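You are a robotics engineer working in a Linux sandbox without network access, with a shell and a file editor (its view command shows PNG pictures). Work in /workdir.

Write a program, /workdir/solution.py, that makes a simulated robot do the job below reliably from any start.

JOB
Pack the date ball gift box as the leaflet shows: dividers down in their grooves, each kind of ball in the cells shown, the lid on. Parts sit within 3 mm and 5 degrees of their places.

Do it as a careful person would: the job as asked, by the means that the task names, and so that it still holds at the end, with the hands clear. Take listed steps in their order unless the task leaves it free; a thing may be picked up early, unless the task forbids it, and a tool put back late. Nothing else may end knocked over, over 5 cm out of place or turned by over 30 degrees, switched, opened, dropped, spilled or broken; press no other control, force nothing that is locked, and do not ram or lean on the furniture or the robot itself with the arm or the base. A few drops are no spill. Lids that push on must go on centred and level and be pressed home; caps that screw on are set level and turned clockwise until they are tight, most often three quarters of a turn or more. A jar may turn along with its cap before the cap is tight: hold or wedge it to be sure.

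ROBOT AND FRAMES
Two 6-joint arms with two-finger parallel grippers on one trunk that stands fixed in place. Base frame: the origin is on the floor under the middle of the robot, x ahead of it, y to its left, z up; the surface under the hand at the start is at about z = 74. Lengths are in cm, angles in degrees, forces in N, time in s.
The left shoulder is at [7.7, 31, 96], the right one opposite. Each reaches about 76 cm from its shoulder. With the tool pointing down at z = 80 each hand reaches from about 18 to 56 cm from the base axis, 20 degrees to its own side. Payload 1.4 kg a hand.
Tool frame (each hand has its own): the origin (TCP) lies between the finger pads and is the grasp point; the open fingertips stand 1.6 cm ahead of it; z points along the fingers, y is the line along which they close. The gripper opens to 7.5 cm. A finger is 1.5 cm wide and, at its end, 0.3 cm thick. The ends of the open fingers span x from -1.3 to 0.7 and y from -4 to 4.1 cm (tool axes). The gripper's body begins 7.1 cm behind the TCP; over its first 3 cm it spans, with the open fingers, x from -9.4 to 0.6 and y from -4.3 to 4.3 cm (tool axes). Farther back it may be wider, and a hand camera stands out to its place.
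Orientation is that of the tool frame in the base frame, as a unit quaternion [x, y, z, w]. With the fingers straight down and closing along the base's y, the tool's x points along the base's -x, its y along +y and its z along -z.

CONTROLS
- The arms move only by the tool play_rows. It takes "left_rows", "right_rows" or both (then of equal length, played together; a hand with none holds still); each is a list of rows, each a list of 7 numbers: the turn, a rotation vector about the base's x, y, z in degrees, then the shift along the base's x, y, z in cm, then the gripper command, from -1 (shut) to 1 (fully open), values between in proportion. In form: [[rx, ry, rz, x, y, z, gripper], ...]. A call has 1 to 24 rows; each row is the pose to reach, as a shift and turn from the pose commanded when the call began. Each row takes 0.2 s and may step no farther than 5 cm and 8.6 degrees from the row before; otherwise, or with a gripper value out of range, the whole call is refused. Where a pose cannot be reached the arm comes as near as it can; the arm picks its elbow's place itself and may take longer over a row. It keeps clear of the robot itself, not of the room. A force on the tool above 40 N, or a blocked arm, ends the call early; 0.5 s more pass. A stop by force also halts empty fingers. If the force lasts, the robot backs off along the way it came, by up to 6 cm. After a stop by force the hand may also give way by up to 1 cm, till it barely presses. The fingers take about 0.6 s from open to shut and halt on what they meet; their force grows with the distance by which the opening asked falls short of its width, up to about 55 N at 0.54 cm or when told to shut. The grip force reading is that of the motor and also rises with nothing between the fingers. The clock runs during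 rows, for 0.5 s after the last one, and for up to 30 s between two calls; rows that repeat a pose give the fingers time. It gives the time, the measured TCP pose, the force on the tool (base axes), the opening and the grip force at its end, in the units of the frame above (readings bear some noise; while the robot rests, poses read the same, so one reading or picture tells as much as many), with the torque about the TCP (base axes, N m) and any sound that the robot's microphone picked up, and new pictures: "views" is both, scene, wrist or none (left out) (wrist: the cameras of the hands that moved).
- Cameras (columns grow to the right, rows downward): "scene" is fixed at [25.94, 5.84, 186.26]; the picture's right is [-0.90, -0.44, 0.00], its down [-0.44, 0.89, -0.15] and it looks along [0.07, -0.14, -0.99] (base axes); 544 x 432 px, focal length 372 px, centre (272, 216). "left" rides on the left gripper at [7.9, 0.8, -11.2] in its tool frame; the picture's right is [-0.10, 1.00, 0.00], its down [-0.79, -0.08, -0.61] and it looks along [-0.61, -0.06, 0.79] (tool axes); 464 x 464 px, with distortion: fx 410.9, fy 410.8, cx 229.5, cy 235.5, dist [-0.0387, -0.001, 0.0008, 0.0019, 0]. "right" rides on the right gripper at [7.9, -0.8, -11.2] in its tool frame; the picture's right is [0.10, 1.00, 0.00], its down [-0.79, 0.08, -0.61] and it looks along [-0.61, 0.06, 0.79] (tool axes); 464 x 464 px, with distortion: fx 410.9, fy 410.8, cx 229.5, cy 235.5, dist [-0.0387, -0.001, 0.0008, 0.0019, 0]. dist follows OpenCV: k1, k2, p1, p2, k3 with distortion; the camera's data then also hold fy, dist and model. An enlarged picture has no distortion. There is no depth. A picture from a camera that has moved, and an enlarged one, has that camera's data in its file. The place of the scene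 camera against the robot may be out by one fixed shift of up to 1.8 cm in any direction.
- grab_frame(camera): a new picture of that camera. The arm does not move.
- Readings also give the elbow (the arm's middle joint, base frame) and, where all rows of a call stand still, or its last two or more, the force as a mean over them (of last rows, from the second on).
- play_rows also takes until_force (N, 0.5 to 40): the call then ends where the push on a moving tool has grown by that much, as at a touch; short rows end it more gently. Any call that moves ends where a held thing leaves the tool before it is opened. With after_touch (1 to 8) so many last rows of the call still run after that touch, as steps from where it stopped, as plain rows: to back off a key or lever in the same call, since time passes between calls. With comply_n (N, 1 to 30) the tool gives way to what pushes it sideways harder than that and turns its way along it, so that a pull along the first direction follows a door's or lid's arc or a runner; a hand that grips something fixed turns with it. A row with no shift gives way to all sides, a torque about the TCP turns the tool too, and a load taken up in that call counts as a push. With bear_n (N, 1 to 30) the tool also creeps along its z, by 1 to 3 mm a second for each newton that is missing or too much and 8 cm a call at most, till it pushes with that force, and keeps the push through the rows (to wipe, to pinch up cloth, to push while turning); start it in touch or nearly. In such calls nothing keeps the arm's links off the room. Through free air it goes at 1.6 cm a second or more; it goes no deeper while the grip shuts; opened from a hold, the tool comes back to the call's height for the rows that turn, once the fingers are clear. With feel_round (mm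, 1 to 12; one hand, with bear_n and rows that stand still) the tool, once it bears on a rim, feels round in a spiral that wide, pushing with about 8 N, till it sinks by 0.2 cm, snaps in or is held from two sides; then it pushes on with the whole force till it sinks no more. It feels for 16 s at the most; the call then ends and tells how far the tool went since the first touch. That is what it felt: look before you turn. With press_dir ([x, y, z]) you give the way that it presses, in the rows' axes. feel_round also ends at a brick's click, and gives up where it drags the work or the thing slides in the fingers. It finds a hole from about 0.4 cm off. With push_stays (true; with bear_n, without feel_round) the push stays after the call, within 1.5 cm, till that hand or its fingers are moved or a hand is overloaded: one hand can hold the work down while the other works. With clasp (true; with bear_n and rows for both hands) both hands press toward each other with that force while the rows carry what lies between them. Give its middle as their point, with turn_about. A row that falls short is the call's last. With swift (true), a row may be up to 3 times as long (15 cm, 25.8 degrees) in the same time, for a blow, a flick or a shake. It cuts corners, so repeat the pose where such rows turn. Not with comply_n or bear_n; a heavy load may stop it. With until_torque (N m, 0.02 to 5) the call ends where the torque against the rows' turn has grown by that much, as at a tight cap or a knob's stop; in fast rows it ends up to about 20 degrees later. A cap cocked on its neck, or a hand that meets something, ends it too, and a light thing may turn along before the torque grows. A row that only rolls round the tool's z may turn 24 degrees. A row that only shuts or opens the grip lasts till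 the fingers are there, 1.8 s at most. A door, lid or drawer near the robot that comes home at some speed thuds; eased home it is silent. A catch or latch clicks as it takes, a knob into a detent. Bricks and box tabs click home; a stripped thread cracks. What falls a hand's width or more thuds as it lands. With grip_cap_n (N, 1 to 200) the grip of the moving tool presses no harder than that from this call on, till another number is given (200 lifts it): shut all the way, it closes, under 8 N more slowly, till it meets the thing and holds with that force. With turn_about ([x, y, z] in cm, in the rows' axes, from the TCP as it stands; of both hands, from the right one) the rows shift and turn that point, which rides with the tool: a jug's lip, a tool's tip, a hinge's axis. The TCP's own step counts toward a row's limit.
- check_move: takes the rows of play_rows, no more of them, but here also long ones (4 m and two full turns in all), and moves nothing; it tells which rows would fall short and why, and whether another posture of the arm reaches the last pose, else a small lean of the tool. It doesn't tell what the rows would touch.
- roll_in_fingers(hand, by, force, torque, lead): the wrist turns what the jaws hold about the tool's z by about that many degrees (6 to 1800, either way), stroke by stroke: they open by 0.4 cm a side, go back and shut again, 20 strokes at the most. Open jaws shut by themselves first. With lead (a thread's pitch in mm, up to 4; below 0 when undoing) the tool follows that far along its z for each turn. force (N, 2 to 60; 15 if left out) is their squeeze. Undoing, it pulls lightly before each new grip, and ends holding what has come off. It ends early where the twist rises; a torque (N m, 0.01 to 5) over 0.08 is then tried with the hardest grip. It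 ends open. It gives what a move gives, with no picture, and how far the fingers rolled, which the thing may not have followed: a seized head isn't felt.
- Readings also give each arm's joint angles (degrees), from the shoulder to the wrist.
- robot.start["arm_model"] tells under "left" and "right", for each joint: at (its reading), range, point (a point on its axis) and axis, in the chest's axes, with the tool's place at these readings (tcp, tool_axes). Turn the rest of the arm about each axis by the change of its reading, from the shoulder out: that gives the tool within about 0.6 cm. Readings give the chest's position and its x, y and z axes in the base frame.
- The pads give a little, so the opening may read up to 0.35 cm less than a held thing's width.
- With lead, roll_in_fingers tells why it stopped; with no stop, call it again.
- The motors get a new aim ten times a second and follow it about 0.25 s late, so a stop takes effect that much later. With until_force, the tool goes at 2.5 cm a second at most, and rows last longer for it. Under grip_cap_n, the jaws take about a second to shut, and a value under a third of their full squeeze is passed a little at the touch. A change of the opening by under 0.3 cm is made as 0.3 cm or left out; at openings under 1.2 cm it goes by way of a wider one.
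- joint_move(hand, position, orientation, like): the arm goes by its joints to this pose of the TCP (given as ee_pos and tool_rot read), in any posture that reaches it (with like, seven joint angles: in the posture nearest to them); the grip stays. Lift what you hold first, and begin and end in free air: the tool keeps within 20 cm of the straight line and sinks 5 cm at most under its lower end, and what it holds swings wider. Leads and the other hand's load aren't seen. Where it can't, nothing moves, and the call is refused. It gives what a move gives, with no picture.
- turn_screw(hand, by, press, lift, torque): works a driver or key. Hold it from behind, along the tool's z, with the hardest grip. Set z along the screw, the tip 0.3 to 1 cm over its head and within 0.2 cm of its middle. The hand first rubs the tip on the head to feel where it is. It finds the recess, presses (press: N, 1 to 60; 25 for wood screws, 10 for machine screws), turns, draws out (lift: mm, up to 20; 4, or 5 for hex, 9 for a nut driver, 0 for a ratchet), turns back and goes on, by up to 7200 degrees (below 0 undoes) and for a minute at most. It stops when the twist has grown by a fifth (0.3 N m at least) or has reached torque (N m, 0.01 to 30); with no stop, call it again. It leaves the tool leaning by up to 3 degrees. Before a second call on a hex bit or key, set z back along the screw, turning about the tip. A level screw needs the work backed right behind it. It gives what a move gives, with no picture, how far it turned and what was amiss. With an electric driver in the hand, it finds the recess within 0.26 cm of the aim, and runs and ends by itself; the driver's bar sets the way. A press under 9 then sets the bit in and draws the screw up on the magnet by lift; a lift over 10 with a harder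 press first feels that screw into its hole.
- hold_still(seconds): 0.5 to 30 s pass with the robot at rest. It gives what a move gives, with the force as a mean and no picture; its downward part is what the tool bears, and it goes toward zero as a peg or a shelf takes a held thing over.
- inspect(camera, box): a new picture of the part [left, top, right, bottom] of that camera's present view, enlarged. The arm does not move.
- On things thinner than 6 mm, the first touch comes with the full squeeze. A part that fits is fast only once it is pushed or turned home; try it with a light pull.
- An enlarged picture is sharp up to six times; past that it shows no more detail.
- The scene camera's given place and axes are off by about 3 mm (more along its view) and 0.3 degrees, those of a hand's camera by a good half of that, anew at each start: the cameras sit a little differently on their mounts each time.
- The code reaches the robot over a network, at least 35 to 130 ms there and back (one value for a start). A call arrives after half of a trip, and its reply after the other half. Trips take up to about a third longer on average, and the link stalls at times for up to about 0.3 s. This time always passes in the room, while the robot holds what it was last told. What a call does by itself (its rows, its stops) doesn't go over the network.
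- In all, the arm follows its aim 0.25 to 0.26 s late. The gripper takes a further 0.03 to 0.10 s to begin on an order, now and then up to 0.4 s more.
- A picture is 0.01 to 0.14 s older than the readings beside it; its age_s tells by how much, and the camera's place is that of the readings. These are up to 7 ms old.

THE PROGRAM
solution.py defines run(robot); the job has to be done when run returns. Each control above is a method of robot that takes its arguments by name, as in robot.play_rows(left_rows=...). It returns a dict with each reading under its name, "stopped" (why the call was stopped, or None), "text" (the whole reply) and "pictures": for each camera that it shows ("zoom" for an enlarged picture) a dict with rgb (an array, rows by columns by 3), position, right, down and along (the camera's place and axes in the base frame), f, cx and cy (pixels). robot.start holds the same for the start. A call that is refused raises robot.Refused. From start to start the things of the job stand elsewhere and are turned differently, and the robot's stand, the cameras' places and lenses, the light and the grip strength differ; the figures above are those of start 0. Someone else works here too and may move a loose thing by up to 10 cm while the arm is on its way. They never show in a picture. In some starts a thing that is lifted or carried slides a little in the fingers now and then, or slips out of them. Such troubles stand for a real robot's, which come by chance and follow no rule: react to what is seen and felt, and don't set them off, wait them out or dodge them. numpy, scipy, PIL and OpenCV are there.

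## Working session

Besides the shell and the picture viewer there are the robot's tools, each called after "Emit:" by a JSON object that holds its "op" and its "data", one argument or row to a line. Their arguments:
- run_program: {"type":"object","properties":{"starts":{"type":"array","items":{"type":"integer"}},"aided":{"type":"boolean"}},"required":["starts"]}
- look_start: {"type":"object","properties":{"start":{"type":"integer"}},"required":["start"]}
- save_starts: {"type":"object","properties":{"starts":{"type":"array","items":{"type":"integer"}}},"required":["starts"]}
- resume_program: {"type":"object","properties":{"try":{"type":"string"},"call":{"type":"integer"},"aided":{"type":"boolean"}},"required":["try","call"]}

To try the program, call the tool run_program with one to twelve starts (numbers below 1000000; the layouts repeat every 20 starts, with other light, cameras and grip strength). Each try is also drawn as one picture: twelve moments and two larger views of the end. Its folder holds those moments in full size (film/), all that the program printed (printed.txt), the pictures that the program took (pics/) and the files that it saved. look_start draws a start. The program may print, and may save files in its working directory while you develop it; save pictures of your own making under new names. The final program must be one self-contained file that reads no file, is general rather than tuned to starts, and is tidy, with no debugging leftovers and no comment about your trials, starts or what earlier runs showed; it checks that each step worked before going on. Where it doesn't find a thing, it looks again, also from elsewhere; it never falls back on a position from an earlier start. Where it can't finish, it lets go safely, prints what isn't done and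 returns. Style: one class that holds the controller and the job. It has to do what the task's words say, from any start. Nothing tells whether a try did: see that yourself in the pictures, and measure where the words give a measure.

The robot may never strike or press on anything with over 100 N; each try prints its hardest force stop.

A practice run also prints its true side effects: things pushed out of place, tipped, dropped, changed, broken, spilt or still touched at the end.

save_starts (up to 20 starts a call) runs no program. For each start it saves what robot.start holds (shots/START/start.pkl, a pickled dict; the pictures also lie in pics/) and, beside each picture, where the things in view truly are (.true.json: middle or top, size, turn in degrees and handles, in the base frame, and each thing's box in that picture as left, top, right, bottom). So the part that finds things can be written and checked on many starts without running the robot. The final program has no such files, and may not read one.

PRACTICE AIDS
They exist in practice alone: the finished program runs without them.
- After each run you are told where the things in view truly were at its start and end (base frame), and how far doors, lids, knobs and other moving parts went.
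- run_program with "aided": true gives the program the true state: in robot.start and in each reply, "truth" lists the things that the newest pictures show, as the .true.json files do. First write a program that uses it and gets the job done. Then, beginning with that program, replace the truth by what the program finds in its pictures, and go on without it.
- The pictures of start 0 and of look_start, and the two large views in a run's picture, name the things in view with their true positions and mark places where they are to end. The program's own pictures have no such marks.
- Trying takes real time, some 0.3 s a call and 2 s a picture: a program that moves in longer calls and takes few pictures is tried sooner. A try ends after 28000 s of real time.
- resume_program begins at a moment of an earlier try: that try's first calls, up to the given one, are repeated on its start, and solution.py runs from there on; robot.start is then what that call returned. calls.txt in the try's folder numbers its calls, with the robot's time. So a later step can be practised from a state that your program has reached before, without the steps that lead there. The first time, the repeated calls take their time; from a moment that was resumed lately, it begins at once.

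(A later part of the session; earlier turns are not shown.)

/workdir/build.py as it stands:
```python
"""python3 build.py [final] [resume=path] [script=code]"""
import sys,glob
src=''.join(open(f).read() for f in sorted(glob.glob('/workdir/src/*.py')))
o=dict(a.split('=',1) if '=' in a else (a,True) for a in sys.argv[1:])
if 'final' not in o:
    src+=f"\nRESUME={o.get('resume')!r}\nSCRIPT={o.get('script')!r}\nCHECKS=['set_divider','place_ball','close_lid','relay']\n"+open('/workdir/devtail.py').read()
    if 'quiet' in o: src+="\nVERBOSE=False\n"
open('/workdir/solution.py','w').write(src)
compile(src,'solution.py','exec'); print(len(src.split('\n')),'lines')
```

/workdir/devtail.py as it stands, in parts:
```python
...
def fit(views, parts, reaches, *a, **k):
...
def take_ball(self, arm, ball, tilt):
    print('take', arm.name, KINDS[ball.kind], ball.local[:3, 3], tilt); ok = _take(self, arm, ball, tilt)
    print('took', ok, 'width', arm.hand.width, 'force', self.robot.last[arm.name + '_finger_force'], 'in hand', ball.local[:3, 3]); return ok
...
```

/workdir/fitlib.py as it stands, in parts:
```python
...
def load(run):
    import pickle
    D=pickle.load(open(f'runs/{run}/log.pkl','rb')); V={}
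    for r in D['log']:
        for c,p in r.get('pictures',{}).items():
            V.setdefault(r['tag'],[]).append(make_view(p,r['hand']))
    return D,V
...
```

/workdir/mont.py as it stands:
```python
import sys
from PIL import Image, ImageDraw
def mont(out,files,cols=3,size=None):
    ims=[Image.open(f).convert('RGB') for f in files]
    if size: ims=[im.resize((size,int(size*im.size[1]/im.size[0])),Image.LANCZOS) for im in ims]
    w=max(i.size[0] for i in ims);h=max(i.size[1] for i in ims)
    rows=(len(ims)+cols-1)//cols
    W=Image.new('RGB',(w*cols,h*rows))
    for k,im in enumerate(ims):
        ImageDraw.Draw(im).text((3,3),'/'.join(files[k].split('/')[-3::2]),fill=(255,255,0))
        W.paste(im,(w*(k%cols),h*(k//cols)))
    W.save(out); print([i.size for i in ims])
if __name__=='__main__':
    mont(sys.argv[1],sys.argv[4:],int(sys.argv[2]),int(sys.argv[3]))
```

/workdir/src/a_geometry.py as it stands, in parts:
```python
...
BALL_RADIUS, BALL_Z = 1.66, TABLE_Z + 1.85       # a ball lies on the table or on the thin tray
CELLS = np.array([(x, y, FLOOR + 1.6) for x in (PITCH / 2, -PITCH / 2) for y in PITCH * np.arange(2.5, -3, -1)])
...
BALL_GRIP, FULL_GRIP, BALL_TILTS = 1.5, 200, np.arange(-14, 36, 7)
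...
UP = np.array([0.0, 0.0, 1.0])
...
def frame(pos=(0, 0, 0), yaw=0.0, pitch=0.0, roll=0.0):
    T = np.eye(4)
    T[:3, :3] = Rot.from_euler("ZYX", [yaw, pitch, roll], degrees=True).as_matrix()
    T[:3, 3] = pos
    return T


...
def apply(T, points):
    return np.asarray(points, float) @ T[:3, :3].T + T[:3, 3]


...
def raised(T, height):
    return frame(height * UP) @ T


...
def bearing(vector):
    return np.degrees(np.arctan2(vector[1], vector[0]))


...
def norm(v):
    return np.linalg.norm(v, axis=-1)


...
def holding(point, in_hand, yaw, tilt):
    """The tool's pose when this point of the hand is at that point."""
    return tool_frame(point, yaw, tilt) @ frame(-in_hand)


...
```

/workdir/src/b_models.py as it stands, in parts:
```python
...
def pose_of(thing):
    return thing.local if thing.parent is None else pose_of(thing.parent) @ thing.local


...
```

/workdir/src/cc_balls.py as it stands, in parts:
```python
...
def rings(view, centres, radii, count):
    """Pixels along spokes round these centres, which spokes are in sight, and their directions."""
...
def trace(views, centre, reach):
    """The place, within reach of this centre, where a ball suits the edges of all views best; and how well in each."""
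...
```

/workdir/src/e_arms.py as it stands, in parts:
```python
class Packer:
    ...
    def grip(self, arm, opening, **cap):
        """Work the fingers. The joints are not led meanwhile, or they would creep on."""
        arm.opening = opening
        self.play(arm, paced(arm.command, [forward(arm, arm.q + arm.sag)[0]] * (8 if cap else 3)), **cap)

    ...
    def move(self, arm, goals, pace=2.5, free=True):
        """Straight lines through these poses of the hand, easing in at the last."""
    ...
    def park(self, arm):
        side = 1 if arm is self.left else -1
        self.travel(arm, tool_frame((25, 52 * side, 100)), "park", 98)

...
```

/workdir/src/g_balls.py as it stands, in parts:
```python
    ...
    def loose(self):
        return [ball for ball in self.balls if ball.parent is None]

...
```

Emit:
{"op": "run_program", "data": {
  "starts": [9,3,11,6],
  "aided": true
}}

```text
start 9: the program ran to its end; ended at 392 s after 280 calls; force stops 0; side effects: none; picture: runs/029_start9/film.png
truly, at the start (base frame, cm): wooden gift box middle [34.0, -9.5, 75.5], turned -99.0 degrees; long divider middle [33.9, -32.5, 76.3], turned -7.0 degrees; short divider middle [33.5, -35.6, 76.3], turned -7.0 degrees; short divider middle [33.1, -38.7, 76.3], turned -7.0 degrees; short divider middle [32.8, -41.7, 76.3], turned -7.0 degrees; short divider middle [32.4, -44.8, 76.3], turned -7.0 degrees; short divider middle [32.1, -47.9, 76.3], turned -7.0 degrees; coconut ball middle [35.7, 34.4, 75.6], turned -103.0 degrees; plain date ball middle [46.8, 28.1, 76.0], turned -19.0 degrees; sesame ball middle [23.8, 29.8, 76.0], turned 19.0 degrees; pistachio ball middle [29.5, 26.7, 76.0], turned 139.0 degrees; coconut ball middle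 [36.1, 27.0, 76.0], turned 102.0 degrees; plain date ball middle [43.9, 20.2, 76.0], turned 87.0 degrees; sesame ball middle [25.6, 20.4, 76.0], turned 110.0 degrees; pistachio ball middle [32.3, 20.7, 76.0], turned -67.0 degrees; coconut ball middle [38.4, 20.2, 76.0], turned 12.0 degrees
truly, at the end (base frame, cm): wooden gift box middle [33.3, -10.0, 75.5], turned -99.0 degrees; long divider middle [33.3, -10.0, 75.9], turned 81.0 degrees; short divider middle [31.9, -19.1, 75.9], turned -8.0 degrees; short divider middle [32.6, -14.5, 75.9], turned -8.0 degrees; short divider middle [33.3, -10.0, 75.9], turned -8.0 degrees; short divider middle [33.9, -5.4, 75.9], turned -9.0 degrees; short divider middle [34.7, -0.9, 75.9], turned -9.0 degrees; coconut ball middle [35.7, 34.4, 75.6], turned -103.0 degrees; plain date ball middle [46.8, 28.1, 76.0], turned -19.0 degrees; coconut ball middle [36.1, 27.0, 76.0], turned 102.0 degrees; plain date ball middle [43.9, 20.2, 76.0], turned 87.0 degrees; coconut ball middle [38.4, 20.2, 76.0], turned 12.0 degrees; plain date ball middle [39.3, 14.9, 76.0], turned -15.0 degrees; pistachio ball middle [31.8, 14.6, 76.0], turned 27.0 degrees; window lid middle [33.2, -10.1, 77.9], turned -99.0 degrees; lid board middle [51.3, -10.1, 74.5], turned -90.0 degrees
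cpu 23 calls 280

start 3: the program ran to its end; ended at 466 s after 315 calls; force stops 0; side effects: none; picture: runs/029_start3/film.png
truly, at the start (base frame, cm): wooden gift box middle [43.1, -8.7, 75.5], turned -93.0 degrees; long divider middle [40.8, -32.7, 76.3], turned 8.0 degrees; short divider middle [41.2, -35.8, 76.3], turned 8.0 degrees; short divider middle [41.6, -38.8, 76.3], turned 8.0 degrees; short divider middle [42.1, -41.9, 76.3], turned 8.0 degrees; short divider middle [42.5, -45.0, 76.3], turned 8.0 degrees; short divider middle [42.9, -48.1, 76.3], turned 8.0 degrees; coconut ball middle [48.2, 26.3, 76.0], turned 96.0 degrees; plain date ball middle [55.3, 27.5, 76.0], turned 76.0 degrees; sesame ball middle [35.6, 26.6, 76.0], turned -72.0 degrees; pistachio ball middle [52.2, 14.7, 76.0], turned 150.0 degrees; coconut ball middle [42.1, 34.1, 75.6], turned 12.0 degrees; plain date ball middle [43.2, 27.8, 76.0], turned -93.0 degrees; sesame ball middle [35.6, 20.4, 76.0], turned 110.0 degrees; pistachio ball middle [52.8, 33.9, 75.6], turned -124.0 degrees; coconut ball middle [36.0, 34.3, 75.6], turned 107.0 degrees
truly, at the end (base frame, cm): wooden gift box middle [42.0, -9.3, 75.5], turned -92.0 degrees; long divider middle [41.9, -9.4, 75.9], turned 88.0 degrees; short divider middle [41.6, -18.5, 75.9], turned -2.0 degrees; short divider middle [41.7, -13.9, 75.9], turned -2.0 degrees; short divider middle [41.9, -9.4, 75.9], turned -2.0 degrees; short divider middle [42.1, -4.8, 75.9], turned -2.0 degrees; short divider middle [42.3, -0.2, 75.9], turned -2.0 degrees; coconut ball middle [48.2, 26.3, 76.0], turned 96.0 degrees; plain date ball middle [55.3, 27.5, 76.0], turned 76.0 degrees; sesame ball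 middle [35.6, 26.6, 76.0], turned -72.0 degrees; pistachio ball middle [52.2, 14.7, 76.0], turned 150.0 degrees; coconut ball middle [42.1, 34.1, 75.6], turned 12.0 degrees; plain date ball middle [43.2, 27.8, 76.0], turned -93.0 degrees; sesame ball middle [35.6, 20.4, 76.0], turned 110.0 degrees; pistachio ball middle [52.8, 33.9, 75.6], turned -124.0 degrees; coconut ball middle [36.0, 34.3, 75.6], turned 107.0 degrees
cpu 24 calls 315

start 11: the program ran to its end; ended at 409 s after 283 calls; force stops 0; side effects: none; picture: runs/029_start11/film.png
truly, at the start (base frame, cm): wooden gift box middle [34.4, -5.8, 75.5], turned -92.0 degrees; long divider middle [40.5, -27.3, 76.3], turned -9.0 degrees; short divider middle [40.0, -30.3, 76.3], turned -9.0 degrees; short divider middle [39.5, -33.4, 76.3], turned -9.0 degrees; short divider middle [39.0, -36.4, 76.3], turned -9.0 degrees; short divider middle [38.5, -39.5, 76.3], turned -9.0 degrees; short divider middle [38.0, -42.6, 76.3], turned -9.0 degrees; coconut ball middle [53.6, 36.8, 75.6], turned -179.0 degrees; plain date ball middle [36.6, 25.1, 76.0], turned -99.0 degrees; pistachio ball middle [32.1, 32.3, 76.0], turned 40.0 degrees; coconut ball middle [37.9, 30.8, 76.0], turned -89.0 degrees; plain date ball middle [43.9, 25.2, 76.0], turned 88.0 degrees; sesame ball middle [25.1, 30.8, 76.0], turned 134.0 degrees; pistachio ball middle [31.1, 25.3, 76.0], turned 81.0 degrees; coconut ball middle [40.0, 39.7, 75.6], turned -29.0 degrees; plain date ball middle [44.3, 19.2, 76.0], turned -83.0 degrees
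truly, at the end (base frame, cm): wooden gift box middle [33.8, -6.3, 75.5], turned -92.0 degrees; long divider middle [33.7, -6.4, 75.9], turned 88.0 degrees; short divider middle [33.4, -15.5, 75.9], turned -1.0 degrees; short divider middle [33.6, -11.0, 75.9], turned -1.0 degrees; short divider middle [33.7, -6.3, 75.9], turned -1.0 degrees; short divider middle [33.8, -1.8, 75.9], turned -2.0 degrees; short divider middle [34.0, 2.8, 75.9], turned -2.0 degrees; coconut ball middle [53.6, 36.8, 75.6], turned -179.0 degrees; plain date ball middle [36.6, 25.1, 76.0], turned -99.0 degrees; pistachio ball middle [32.1, 32.3, 76.0], turned 40.0 degrees; coconut ball middle [37.9, 30.8, 76.0], turned -89.0 degrees; plain date ball middle [43.9, 25.2, 76.0], turned 88.0 degrees; pistachio ball middle [31.1, 25.3, 76.0], turned 81.0 degrees; coconut ball middle [40.0, 39.7, 75.6], turned -29.0 degrees; plain date ball middle [44.3, 19.2, 76.0], turned -83.0 degrees; sesame ball middle [25.6, 19.3, 76.0], turned 91.0 degrees
FAILED RuntimeError('the lid could not be taken')
cpu 22 calls 283

start 6: the program ran to its end; ended at 576 s after 420 calls; force stops 0; side effects: none; picture: runs/029_start6/film.png
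truly, at the start (base frame, cm): wooden gift box middle [40.5, 5.2, 75.5], turned -96.0 degrees; long divider middle [40.5, -17.0, 76.3], turned 1.0 degrees; short divider middle [40.6, -20.1, 76.3], turned 1.0 degrees; short divider middle [40.6, -23.2, 76.3], turned 1.0 degrees; short divider middle [40.7, -26.3, 76.3], turned 1.0 degrees; short divider middle [40.8, -29.4, 76.3], turned 1.0 degrees; short divider middle [40.8, -32.5, 76.3], turned 1.0 degrees; coconut ball middle [43.2, 41.3, 76.0], turned 96.0 degrees; plain date ball middle [52.0, 48.8, 75.6], turned -106.0 degrees; sesame ball middle [34.3, 42.1, 76.0], turned -69.0 degrees; coconut ball middle [43.4, 35.6, 76.0], turned -127.0 degrees; plain date ball middle [51.1, 36.0, 76.0], turned 83.0 degrees; sesame ball middle [30.6, 35.4, 76.0], turned 110.0 degrees; pistachio ball middle [37.6, 33.7, 76.0], turned 79.0 degrees; coconut ball middle [43.3, 29.4, 76.0], turned -8.0 degrees; plain date ball middle [49.5, 42.9, 76.0], turned -91.0 degrees
truly, at the end (base frame, cm): wooden gift box middle [39.4, 4.6, 75.5], turned -95.0 degrees; long divider middle [39.4, 4.6, 75.9], turned 85.0 degrees; short divider middle [38.5, -4.5, 75.9], turned -5.0 degrees; short divider middle [38.9, 0.1, 75.9], turned -5.0 degrees; short divider middle [39.3, 4.6, 75.9], turned -5.0 degrees; short divider middle [39.7, 9.2, 75.9], turned -5.0 degrees; short divider middle [40.2, 13.8, 75.9], turned -5.0 degrees; coconut ball middle [43.2, 41.3, 76.0], turned 96.0 degrees; plain date ball middle [52.0, 48.8, 75.6], turned -106.0 degrees; sesame ball middle [34.3, 42.1, 76.0], turned -69.0 degrees; pistachio ball middle [30.3, 49.4, 75.6], turned -94.0 degrees; coconut ball middle [43.4, 35.6, 76.0], turned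 -127.0 degrees; plain date ball middle [51.1, 36.0, 76.0], turned 83.0 degrees; sesame ball middle [30.6, 35.4, 76.0], turned 110.0 degrees; pistachio ball middle [37.6, 33.7, 76.0], turned 79.0 degrees; coconut ball middle [43.3, 29.4, 76.0], turned -8.0 degrees
cpu 29 calls 420
```

```bash
cd /workdir; python3 summ.py 29; grep -h -E '^(enter|watch)' runs/029_start{9,6}/dev.txt | cut -c1-120; awk '/== close_lid/,0' runs/029_start11/dev.txt | cut -c1-150 | head -32
```

```text
029_start11 15:D0(51 2N) 66:D1(33 2N) 99:D2(49 2N) 148:D3(31 2N) 179:D4(29 2N) 208:D5(45 2N) 253:LID(30)
   RuntimeError: the lid could not be taken
029_start3 15:D0(43 2N) 58:D1(48 2N) 106:D2(42 5N) 148:D3(48 2N) 196:D4(46 2N) 242:D5(38 5N) 280:LID(35 p3 2N)
029_start6 14:D0(36 2N) 50:D1(37 2N) 87:D2(42 2N) 129:D3(43 2N) 172:D4(80 p2 2N) 252:D5(44 2N) 296:LID(124 p8 2N)
029_start9 15:D0(43 2N) 58:D1(35 2N) 93:D2(33 2N) 126:D3(37 2N) 163:D4(30 2N) 193:D5(46 2N) 239:LID(41 p3 2N)
enter [-0.07  0.05 -0.93 -0.07 -0.01 -0.77] True
enter [-0.06 -0.06 -0.84 -0.07  0.1  -0.46] True
enter [-0.06 -0.06 -0.87 -0.07  0.11 -0.48] True
enter [-0.05 -0.06 -0.99 -0.06  0.08 -0.53] True
enter [-0.05 -0.07 -1.04 -0.06  0.05 -0.63] True
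enter [ 0.01 -0.05 -0.75 -0.01  0.09 -0.27] True
enter [-0.1  -0.1   0.27 -0.11 -0.11 -0.46 -0.12 -0.12 -0.33 -0.12 -0.13 -1.06] True
enter [-0.1  -0.09 -0.12 -0.1  -0.1  -0.99 -0.12 -0.11 -0.78 -0.12 -0.12 -1.65] True
enter [-0.1  -0.09 -0.24 -0.11 -0.1  -1.14 -0.12 -0.1  -0.92 -0.13 -0.12 -1.83] True
enter [-0.05  0.04 -0.83 -0.05  0.04 -0.47] True
enter [-0.06 -0.07 -0.74 -0.07  0.07 -0.3 ] True
enter [-0.06 -0.06 -0.75 -0.07  0.06 -0.34] True
enter [-0.07 -0.   -0.65 -0.08  0.11 -0.31] True
enter [ 0.19  0.   -0.44  0.18  0.08  0.06] True
enter [ 0.02 -0.02 -0.91  0.01  0.08 -0.48] True
enter [-0.06 -0.03 -0.82 -0.07  0.08 -0.48] True
enter [-0.09  0.1  -0.48 -0.12  0.1   0.02 -0.11  0.12 -1.09 -0.14  0.12 -0.59] True
enter [-0.08  0.09 -0.47 -0.13  0.08  0.09 -0.1   0.12 -1.06 -0.15  0.11 -0.5 ] True
enter [-0.08  0.09 -0.47 -0.13  0.08  0.02 -0.09  0.11 -1.02 -0.14  0.11 -0.52] True
enter [-0.08  0.09 -0.43 -0.14  0.08  0.08 -0.1   0.12 -0.97 -0.15  0.11 -0.46] True
enter [-0.08  0.08 -0.42 -0.13  0.08  0.11 -0.09  0.11 -1.03 -0.14  0.11 -0.5 ] True
enter [-0.08  0.08 -0.43 -0.12  0.08  0.14 -0.09  0.11 -1.   -0.14  0.11 -0.44] True
enter [-0.09  0.06 -0.59 -0.08  0.06  0.06 -0.11  0.07 -1.19 -0.1   0.07 -0.54] True
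enter [-0.08  0.08 -0.86 -0.13  0.07 -0.25 -0.1   0.11 -1.42 -0.15  0.1  -0.81] True
watch failed
== close_lid
  l c254 dq[-43.93  27.6  -32.67  19.19  33.4   25.02] err[-0.28 -0.61  0.4  -0.16  0.11 -0.32] xyz[-0.23  0.06  0.12] sd 0.07 0.61
  r c255 dq[-16.65   1.7  -41.88  36.67  -3.94 -35.31] err[-0.37 -1.29  2.5  -1.24  0.05 -0.09] xyz[-0.07 -0.41 -0.13] sd -0.15 0.96
 fit178 c256 0.0s lid:190/0.88 r=0.88[ 0.06  0.01 -0.01 -0.07 -0.09 -0.02]
 fit179 c256 0.0s lid:191/0.88 r=0.88[-0.   -0.04 -0.01 -0.02 -0.    0.03]
 fit180 c256 0.0s lid:191/0.88 r=0.88[-0.07  0.05 -0.32 -0.08 -1.7   0.  ]
 fit181 c256 0.0s lid:191/0.88 r=0.88[ 0.12 -0.07  0.04 -0.02 -0.05 -0.  ]
 fit182 c256 0.0s lid:190/0.88 r=0.88[ 0.19  0.02  0.3  -0.06  1.51 -0.03]
 fit183 c256 0.0s lid:191/0.88 r=0.88[-0.13 -0.04 -0.05 -0.02  0.05  0.03]
 fit184 c256 0.0s lid:190/0.88 r=0.88[-0.01  0.01 -0.01  0.    0.    0.01]
  l c257 dq[ 99.15 -27.3   46.02 -51.86   6.5   48.95] err[-0.11  0.03 -0.31  0.02 -0.27  0.14] xyz[ 0.04 -0.14  0.17] sd 0.06 0.6
  r c258 dq[ -1.36  14.7    7.62 -27.4   -5.32 -27.83] err[-0.03 -0.37  0.23 -0.19 -0.08  0.14] xyz[0.03 0.03 0.21] sd -0.03 1.04
 fit185 c259 0.0s lid:69/0.70 r=0.70[-0.05 -0.19  0.04  0.09 -0.27 -0.22]
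  r c260 dq[ 0.37  2.47  3.31 -5.41  0.06  0.33] err[-0.01 -0.01  0.18 -0.12  0.17  0.33] xyz[-0.02 -0.05 -0.08] sd -0.03 1.04
 fit186 c261 0.0s lid:44/0.47 r=0.47[ 0.25 -0.71 -0.17  0.13 -0.13 -0.06]
  r c262 dq[ 0.   -1.82 -5.8   7.62  0.    0.  ] err[-0.13 -0.1   0.66 -0.68 -0.09 -0.07] xyz[ 0.05 -0.08 -0.2 ] sd 0.0 1.02
  r c263 dq[  7.36 -23.1   12.71  11.67  12.97  47.85] err[-0.23 -0.25 -0.29  0.52 -0.18 -0.46] xyz[-0.01 -0.2   0.29] sd 0.08 0.97
 fit187 c264 0.0s lid:171/0.74 r=0.74[-0.44  0.81  0.    0.17  0.19  0.05]
 fit188 c264 0.0s lid:171/0.74 r=0.74[0.   0.06 0.01 0.01 0.   0.03]
 fit189 c264 0.0s lid:179/0.77 r=0.77[-0.53  0.89 -0.38  0.18 -1.41  0.07]
 fit190 c264 0.0s lid:171/0.74 r=0.74[ 0.09 -0.02  0.05 -0.   -0.03  0.01]
 fit191 c264 0.0s lid:178/0.77 r=0.77[-0.37  0.86  0.38  0.18  1.79  0.06]
 fit192 c264 0.0s lid:170/0.74 r=0.74[-0.07 -0.   -0.03 -0.    0.03  0.02]
 fit193 c264 0.0s lid:173/0.75 r=0.75[-0.01  0.02 -0.01  0.    0.    0.  ]
  r c265 dq[ -7.36  23.53 -12.32 -12.65 -12.95 -48.2 ] err[ 0.14 -0.26  0.43  0.05  0.14  0.25] xyz[-0.2  -0.01  0.01] sd 0.15 1.02
 fit194 c266 0.0s lid:69/0.69 r=0.69[ 0.14 -0.27  0.22  0.15 -0.17 -0.01]
  r c267 dq[ 0.17  2.19  3.89 -6.08  0.01  0.25] err[ 0.11  0.33 -0.18  0.23  0.04  0.1 ] xyz[-0.13  0.03 -0.2 ] sd 0.05 0.96
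 fit195 c268 0.0s lid:45/0.50 r=0.50[ 0.17 -0.6  -0.13  0.08 -0.13 -0.06]
  r c269 dq[ 0.   -1.81 -5.81  7.62  0.    0.  ] err[-0.15  0.84 -1.06  0.31  0.02 -0.07] xyz[ 0.25 -0.02 -0.22] sd -0.16 1.1
  r c270 dq[  7.26 -24.46  15.03  10.01  13.    48.06] err[-0.12  0.06 -0.71  0.31 -0.08 -0.17] xyz[0.15 0.03 0.29] sd -0.17 1.11
 fit196 c271 0.0s lid:169/0.74 r=0.74[-0.42  0.75 -0.05  0.22  0.17  0.02]
 fit197 c271 0.0s lid:169/0.74 r=0.74[ 0.03  0.06  0.01  0.01 -0.01  0.03]
```

```bash
cd /workdir && python3 mont.py v/m.png 3 464 runs/029_start11/fit184.jpg runs/029_start11/fit185.jpg runs/029_start11/fit186.jpg; grep -B12 -A8 'watch failed' runs/029_start6/dev.txt | cut -c1-170
```

```text
[(464, 464), (464, 464), (464, 464)]
  l c407 dq[0.   0.   0.24 0.   0.   0.  ] err[ 0.02  0.   -0.16 -0.02 -0.01 -0.1 ] xyz[ 0.08 -0.07  0.07] sd -0.43 0.94
align 1.18 [ 0.06 -0.04 -0.    0.11 -0.04 -0.01  0.06 -0.06  0.01  0.11 -0.06  0.  ]
 fit228 c409 0.1s box:282/0.82 lid:165/0.70 l=0.71[-0.02 -0.06  0.05  0.03  0.04 -0.05] r=0.72[-0.   -0.11  0.02 -0.03  0.   -0.04]
align 1.15 [ 0.1  -0.01 -0.02  0.07 -0.01 -0.01  0.1   0.    0.01  0.07  0.    0.02]
  l c410 dq[0.   2.36 0.   0.   0.   0.  ] err[ 0.05 -0.46  0.16 -0.25 -0.11 -0.04] xyz[ 0.05 -0.12  0.26] sd -0.43 0.94
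  l c411 dq[0.   0.76 0.   0.   0.   0.  ] err[-0.06  0.   -0.04 -0.41 -0.12  0.  ] xyz[ 0.16 -0.11  0.05] sd -0.43 0.94
 fit229 c413 0.1s box:108/0.48 lid:149/0.87 l=0.55[-0.09 -0.05 -0.14  0.04  0.   -0.04] r=0.59[-0.04  0.01  0.08  0.03  0.   -0.02]
enter [-0.08  0.08 -0.86 -0.13  0.07 -0.25 -0.1   0.11 -1.42 -0.15  0.1  -0.81] True
press [-0.08  0.08  1.34 -0.13  0.07  1.95 -0.1   0.11  0.78 -0.15  0.1   1.39]
bear 2 [ 5.  -2.5 -3.2] [ 0.37  0.49 -0.28 -0.14 -0.02 -0.44]
bear 2 [0.2 0.8 4. ] [ 0.21  0.21  0.02 -0.15  0.16 -0.26]
 fit230 c417 0.1s box:59/0.47 lid:154/0.82 l=0.44[-0.24 -0.11 -0.2   0.09 -0.09  0.06] r=0.59[-0.05 -0.1  -0.25  0.01 -0.03 -0.03]
watch failed
bear 0 [ 0.3  0.1 -0.1] [-0.16 -0.01 -0.2  -0.01 -0.05  0.03]
  l c420 dq[-0.   -5.85 -4.48 10.33 -0.    0.  ] err[ 0.02 -0.52  0.61 -1.12 -0.01  0.  ] xyz[ 0.14 -0.12  0.17] sd -0.27 0.83
```

View /workdir/v/m.png

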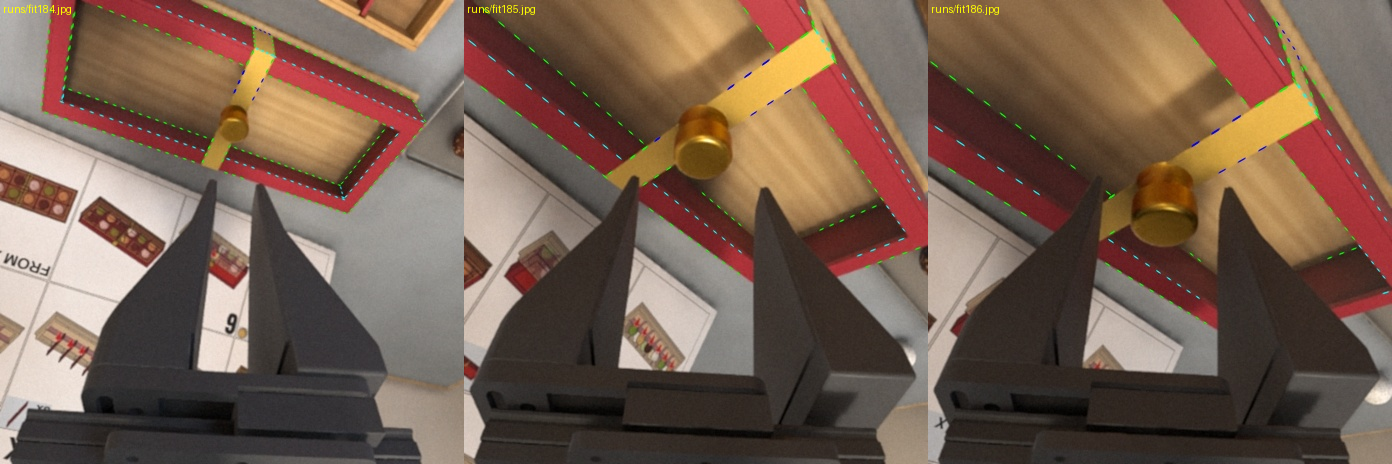

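```bash
cd /workdir && cat > exp_high.txt <<'E'
import json
rng=np.random.default_rng(2); arm=P.left; ball=P.loose()[0]
def tb(): return min([t for t in P.robot.truth if 'ball' in t['name']],key=lambda t:norm(t['centre']-arm.hand.local[:3,3]))
P.park(P.right)
out=[]
for tilt in (0,21):
    ball.parent=None
    if tilt: ball.local=frame(np.array(tb()['centre'])+shift)
    assert P.take_ball(arm,ball,tilt)
    shift=pose_of(ball)[:3,3]-tb()['centre']; print('shift',shift)
    home=np.array([38,36,tb()['centre'][2]-3.6]) if not tilt else home
    heading=bearing(home-arm.base)
    P.move(arm,[holding(home+shift+4*UP,ball.local[:3,3],heading,tilt)]); P.move(arm,[holding(home+shift+0.3*UP,ball.local[:3,3],heading,tilt)])
    P.grip(arm,4.6); P.move(arm,[raised(arm.hand.local,3)])
    for trial in range(30):
        up=rng.uniform(0.2,1.2)
        c0=np.array(tb()['centre']); arm.opening=4.8
        corner=np.array([0.4 if tilt else -0.15,0,1.6])
        g=holding(c0+shift+up*UP,corner,heading,tilt)
        P.move(arm,[raised(g,3),g]); P.grip(arm,0,grip_cap_n=BALL_GRIP)
        w,f=arm.hand.width,P.robot.last['left_finger_force']
        real=apply(arm.hand.local,corner)-shift-c0; c1=tb()['centre']
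        d=np.r_[(home-c0)[:2],0]; h0=arm.hand.local
        P.move(arm,[raised(h0,1.0)]); z=tb()['centre'][2]-c0[2]
        if z>0.5:
            P.move(arm,[raised(h0,2.5),frame((8,0,2.5))@h0,frame(d+2.5*UP)@h0]); z=tb()['centre'][2]-c0[2]
            P.move(arm,[frame(d+0.2*UP)@h0])
        out.append([tilt,real[2],w,f,z,norm(c1-c0)]); print('high',np.array(out[-1]))
        P.grip(arm,4.8); P.move(arm,[raised(arm.hand.local,3)])
E
python3 build.py quiet resume=/workdir/runs/026_start6/state542.pkl script="$(cat exp_high.txt)"
```

```text
1521 lines
```

Emit:
{"op": "resume_program", "data": {
  "try": "026_start6",
  "call": 542,
  "aided": true
}}

```text
start 6: the program ran to its end; ended at 1463 s after 356 calls; force stops 0; side effects: none; picture: runs/030_start6/film.png
truly, at the start (base frame, cm): wooden gift box middle [40.5, 5.2, 75.5], turned -96.0 degrees; long divider middle [40.5, -17.0, 76.3], turned 1.0 degrees; short divider middle [40.6, -20.1, 76.3], turned 1.0 degrees; short divider middle [40.6, -23.2, 76.3], turned 1.0 degrees; short divider middle [40.7, -26.3, 76.3], turned 1.0 degrees; short divider middle [40.8, -29.4, 76.3], turned 1.0 degrees; short divider middle [40.8, -32.5, 76.3], turned 1.0 degrees; coconut ball middle [43.2, 41.3, 76.0], turned 96.0 degrees; plain date ball middle [52.0, 48.8, 75.6], turned -106.0 degrees; sesame ball middle [34.3, 42.1, 76.0], turned -69.0 degrees; coconut ball middle [43.4, 35.6, 76.0], turned -127.0 degrees; plain date ball middle [51.1, 36.0, 76.0], turned 83.0 degrees; sesame ball middle [30.6, 35.4, 76.0], turned 110.0 degrees; pistachio ball middle [37.6, 33.7, 76.0], turned 79.0 degrees; coconut ball middle [43.3, 29.4, 76.0], turned -8.0 degrees; plain date ball middle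 [49.5, 42.9, 76.0], turned -91.0 degrees
truly, at the end (base frame, cm): wooden gift box middle [39.6, 4.2, 75.5], turned -97.0 degrees; long divider middle [39.7, 4.2, 75.9], turned 83.0 degrees; short divider middle [38.5, -4.9, 75.9], turned -7.0 degrees; short divider middle [39.1, -0.4, 75.9], turned -7.0 degrees; short divider middle [39.7, 4.3, 75.9], turned -7.0 degrees; short divider middle [40.2, 8.8, 75.9], turned -7.0 degrees; short divider middle [40.8, 13.4, 75.9], turned -7.0 degrees; coconut ball middle [37.1, 7.4, 76.5], turned 44.0 degrees; plain date ball middle [38.0, 35.9, 76.0], turned -118.0 degrees; sesame ball middle [36.6, -2.5, 76.4], turned -139.0 degrees; pistachio ball middle [38.7, 10.9, 76.5], turned -159.0 degrees; coconut ball middle [41.1, -3.0, 76.4], turned -178.0 degrees; pistachio ball middle [41.2, 2.3, 76.5], turned 34.0 degrees; plain date ball middle [40.5, -7.4, 76.4], turned -153.0 degrees; sesame ball middle [42.2, 6.2, 76.4], turned 105.0 degrees; pistachio ball middle [36.0, -7.0, 76.4], turned -178.0 degrees
cpu 3 calls 898
```

```bash
cd /workdir && grep ^high runs/030_start6/dev.txt | tr -d '[]' | awk '{print $2,$3,$4,$5,$6,$7}' | sort -k1,1n -k2,2n | paste - - - | column -t; tail -3 runs/030_start6/dev.txt
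```

```text
high [21.    0.76  2.71  4.4   0.    0.  ]
high [21.    0.55  2.84  5.6   2.5   0.  ]
high [21.    0.49  2.87  5.7   2.5   0.14]bash: column: command not found
```

```bash
cd /workdir && grep ^high runs/030_start6/dev.txt | tr -d '[]' | awk '{printf "%d %.2f w%.1f z%.1f m%.1f\n", $2,$3,$4,$6,$7}' | sort -k1,1n -k2,2n | paste - - - - -
```

```text
0 0.21 w2.9 z2.6 m0.1	0 0.23 w2.8 z2.5 m0.1	0 0.27 w2.9 z0.0 m0.0	0 0.31 w2.9 z0.0 m0.1	0 0.33 w2.8 z2.4 m0.1
0 0.33 w2.9 z0.0 m0.1	0 0.42 w2.7 z0.0 m0.0	0 0.43 w2.7 z0.0 m0.1	0 0.45 w2.7 z2.5 m0.1	0 0.54 w2.7 z0.0 m0.1
0 0.55 w2.6 z0.0 m0.0	0 0.57 w2.6 z0.0 m0.1	0 0.86 w2.4 z0.0 m0.0	0 0.90 w1.9 z0.0 m0.1	0 0.92 w1.8 z0.0 m0.0
0 0.92 w1.8 z0.0 m0.0	0 0.93 w1.8 z0.0 m0.0	0 0.93 w1.9 z0.0 m0.0	0 0.97 w1.5 z0.0 m0.1	0 0.97 w1.8 z0.0 m0.0
0 0.98 w1.6 z0.0 m0.0	0 0.98 w1.8 z0.0 m0.1	0 1.08 w1.6 z0.0 m0.0	0 1.09 w1.7 z0.0 m0.0	0 1.10 w1.7 z0.0 m0.0
0 1.14 w1.4 z0.0 m0.1	0 1.18 w0.6 z0.0 m0.0	0 1.21 w0.0 z0.0 m0.0	0 1.25 w0.6 z0.0 m0.0	0 1.25 w1.7 z0.0 m0.0
21 0.16 w3.1 z2.6 m0.1	21 0.23 w3.0 z2.5 m0.2	21 0.36 w3.0 z2.6 m0.1	21 0.43 w3.0 z2.5 m0.1	21 0.49 w2.9 z2.5 m0.1
21 0.51 w3.0 z0.0 m0.0	21 0.52 w2.9 z2.6 m0.1	21 0.54 w2.7 z0.0 m0.1	21 0.55 w2.8 z2.5 m0.0	21 0.67 w2.9 z0.0 m0.1
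21 0.71 w2.8 z0.0 m0.1	21 0.72 w2.7 z0.0 m0.1	21 0.74 w2.7 z0.0 m0.2	21 0.75 w2.6 z0.0 m0.1	21 0.76 w2.7 z0.0 m0.0
21 0.86 w2.7 z0.0 m0.0	21 0.86 w2.7 z2.5 m0.1	21 0.87 w2.6 z0.0 m0.1	21 0.88 w2.7 z0.0 m0.1	21 0.91 w2.5 z0.0 m0.1
21 0.97 w2.5 z0.0 m0.0	21 1.00 w2.5 z0.0 m0.1	21 1.07 w2.5 z0.0 m0.0	21 1.22 w1.7 z0.0 m0.4	21 1.22 w1.8 z0.0 m0.2
21 1.22 w1.8 z0.0 m0.3	21 1.32 w1.8 z0.0 m0.2	21 1.37 w1.8 z0.0 m0.1	21 1.38 w1.5 z0.0 m0.2	21 1.40 w1.6 z0.0 m0.0
```

```bash
cd /workdir && cat > an36.py <<'E'
from lib import *
import re
S={}
for run in ('026_start11','026_start6','026_start3'):
    txt=open(f'runs/{run}/dev.txt').read(); filled=[]
    for blk in re.split(r'== checkpoint \d+\n',txt):
        if not blk.startswith('== place_ball') or 'rests' not in blk: continue
        filled.append(int(blk.split('\n')[0].split()[-1]))
        f=int(re.findall(r' fit(\d+) c(\d+)',blk)[-1][0])
        views,parts,reaches,a,k=pickle.load(open(f'runs/{run}/fit{f:03d}.pkl','rb'))
        for v in views: v.rgb=v.rgb.astype(np.float32)
        fit(views,parts,reaches)
        for c in range(12):
            p=apply(parts[0].local,CELLS[c])
            vis=[rings(v,p,[BALL_RADIUS],24)[1].mean() for v in views]
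            if min(vis)<0.9: continue
            q,m=trace(views,p,0.8)
            S.setdefault('own' if c==filled[-1] else 'full' if c in filled else 'empty',[]).append(np.r_[m,m.sum()])
for k,v in S.items(): print(k,len(v),'\n',np.percentile(v,[0,5,50,95,100],axis=0).T)
E
python3 an36.py
```

```text
own 35 
 [[0.35 0.38 0.54 0.68 0.72]
 [0.32 0.33 0.44 0.51 0.59]
 [0.69 0.74 0.98 1.17 1.2 ]]
empty 31 
 [[0.14 0.15 0.18 0.23 0.26]
 [0.12 0.14 0.16 0.18 0.19]
 [0.3  0.31 0.34 0.4  0.41]]
full 31 
 [[0.26 0.35 0.49 0.64 0.67]
 [0.25 0.27 0.42 0.51 0.54]
 [0.58 0.67 0.94 1.12 1.14]]
```

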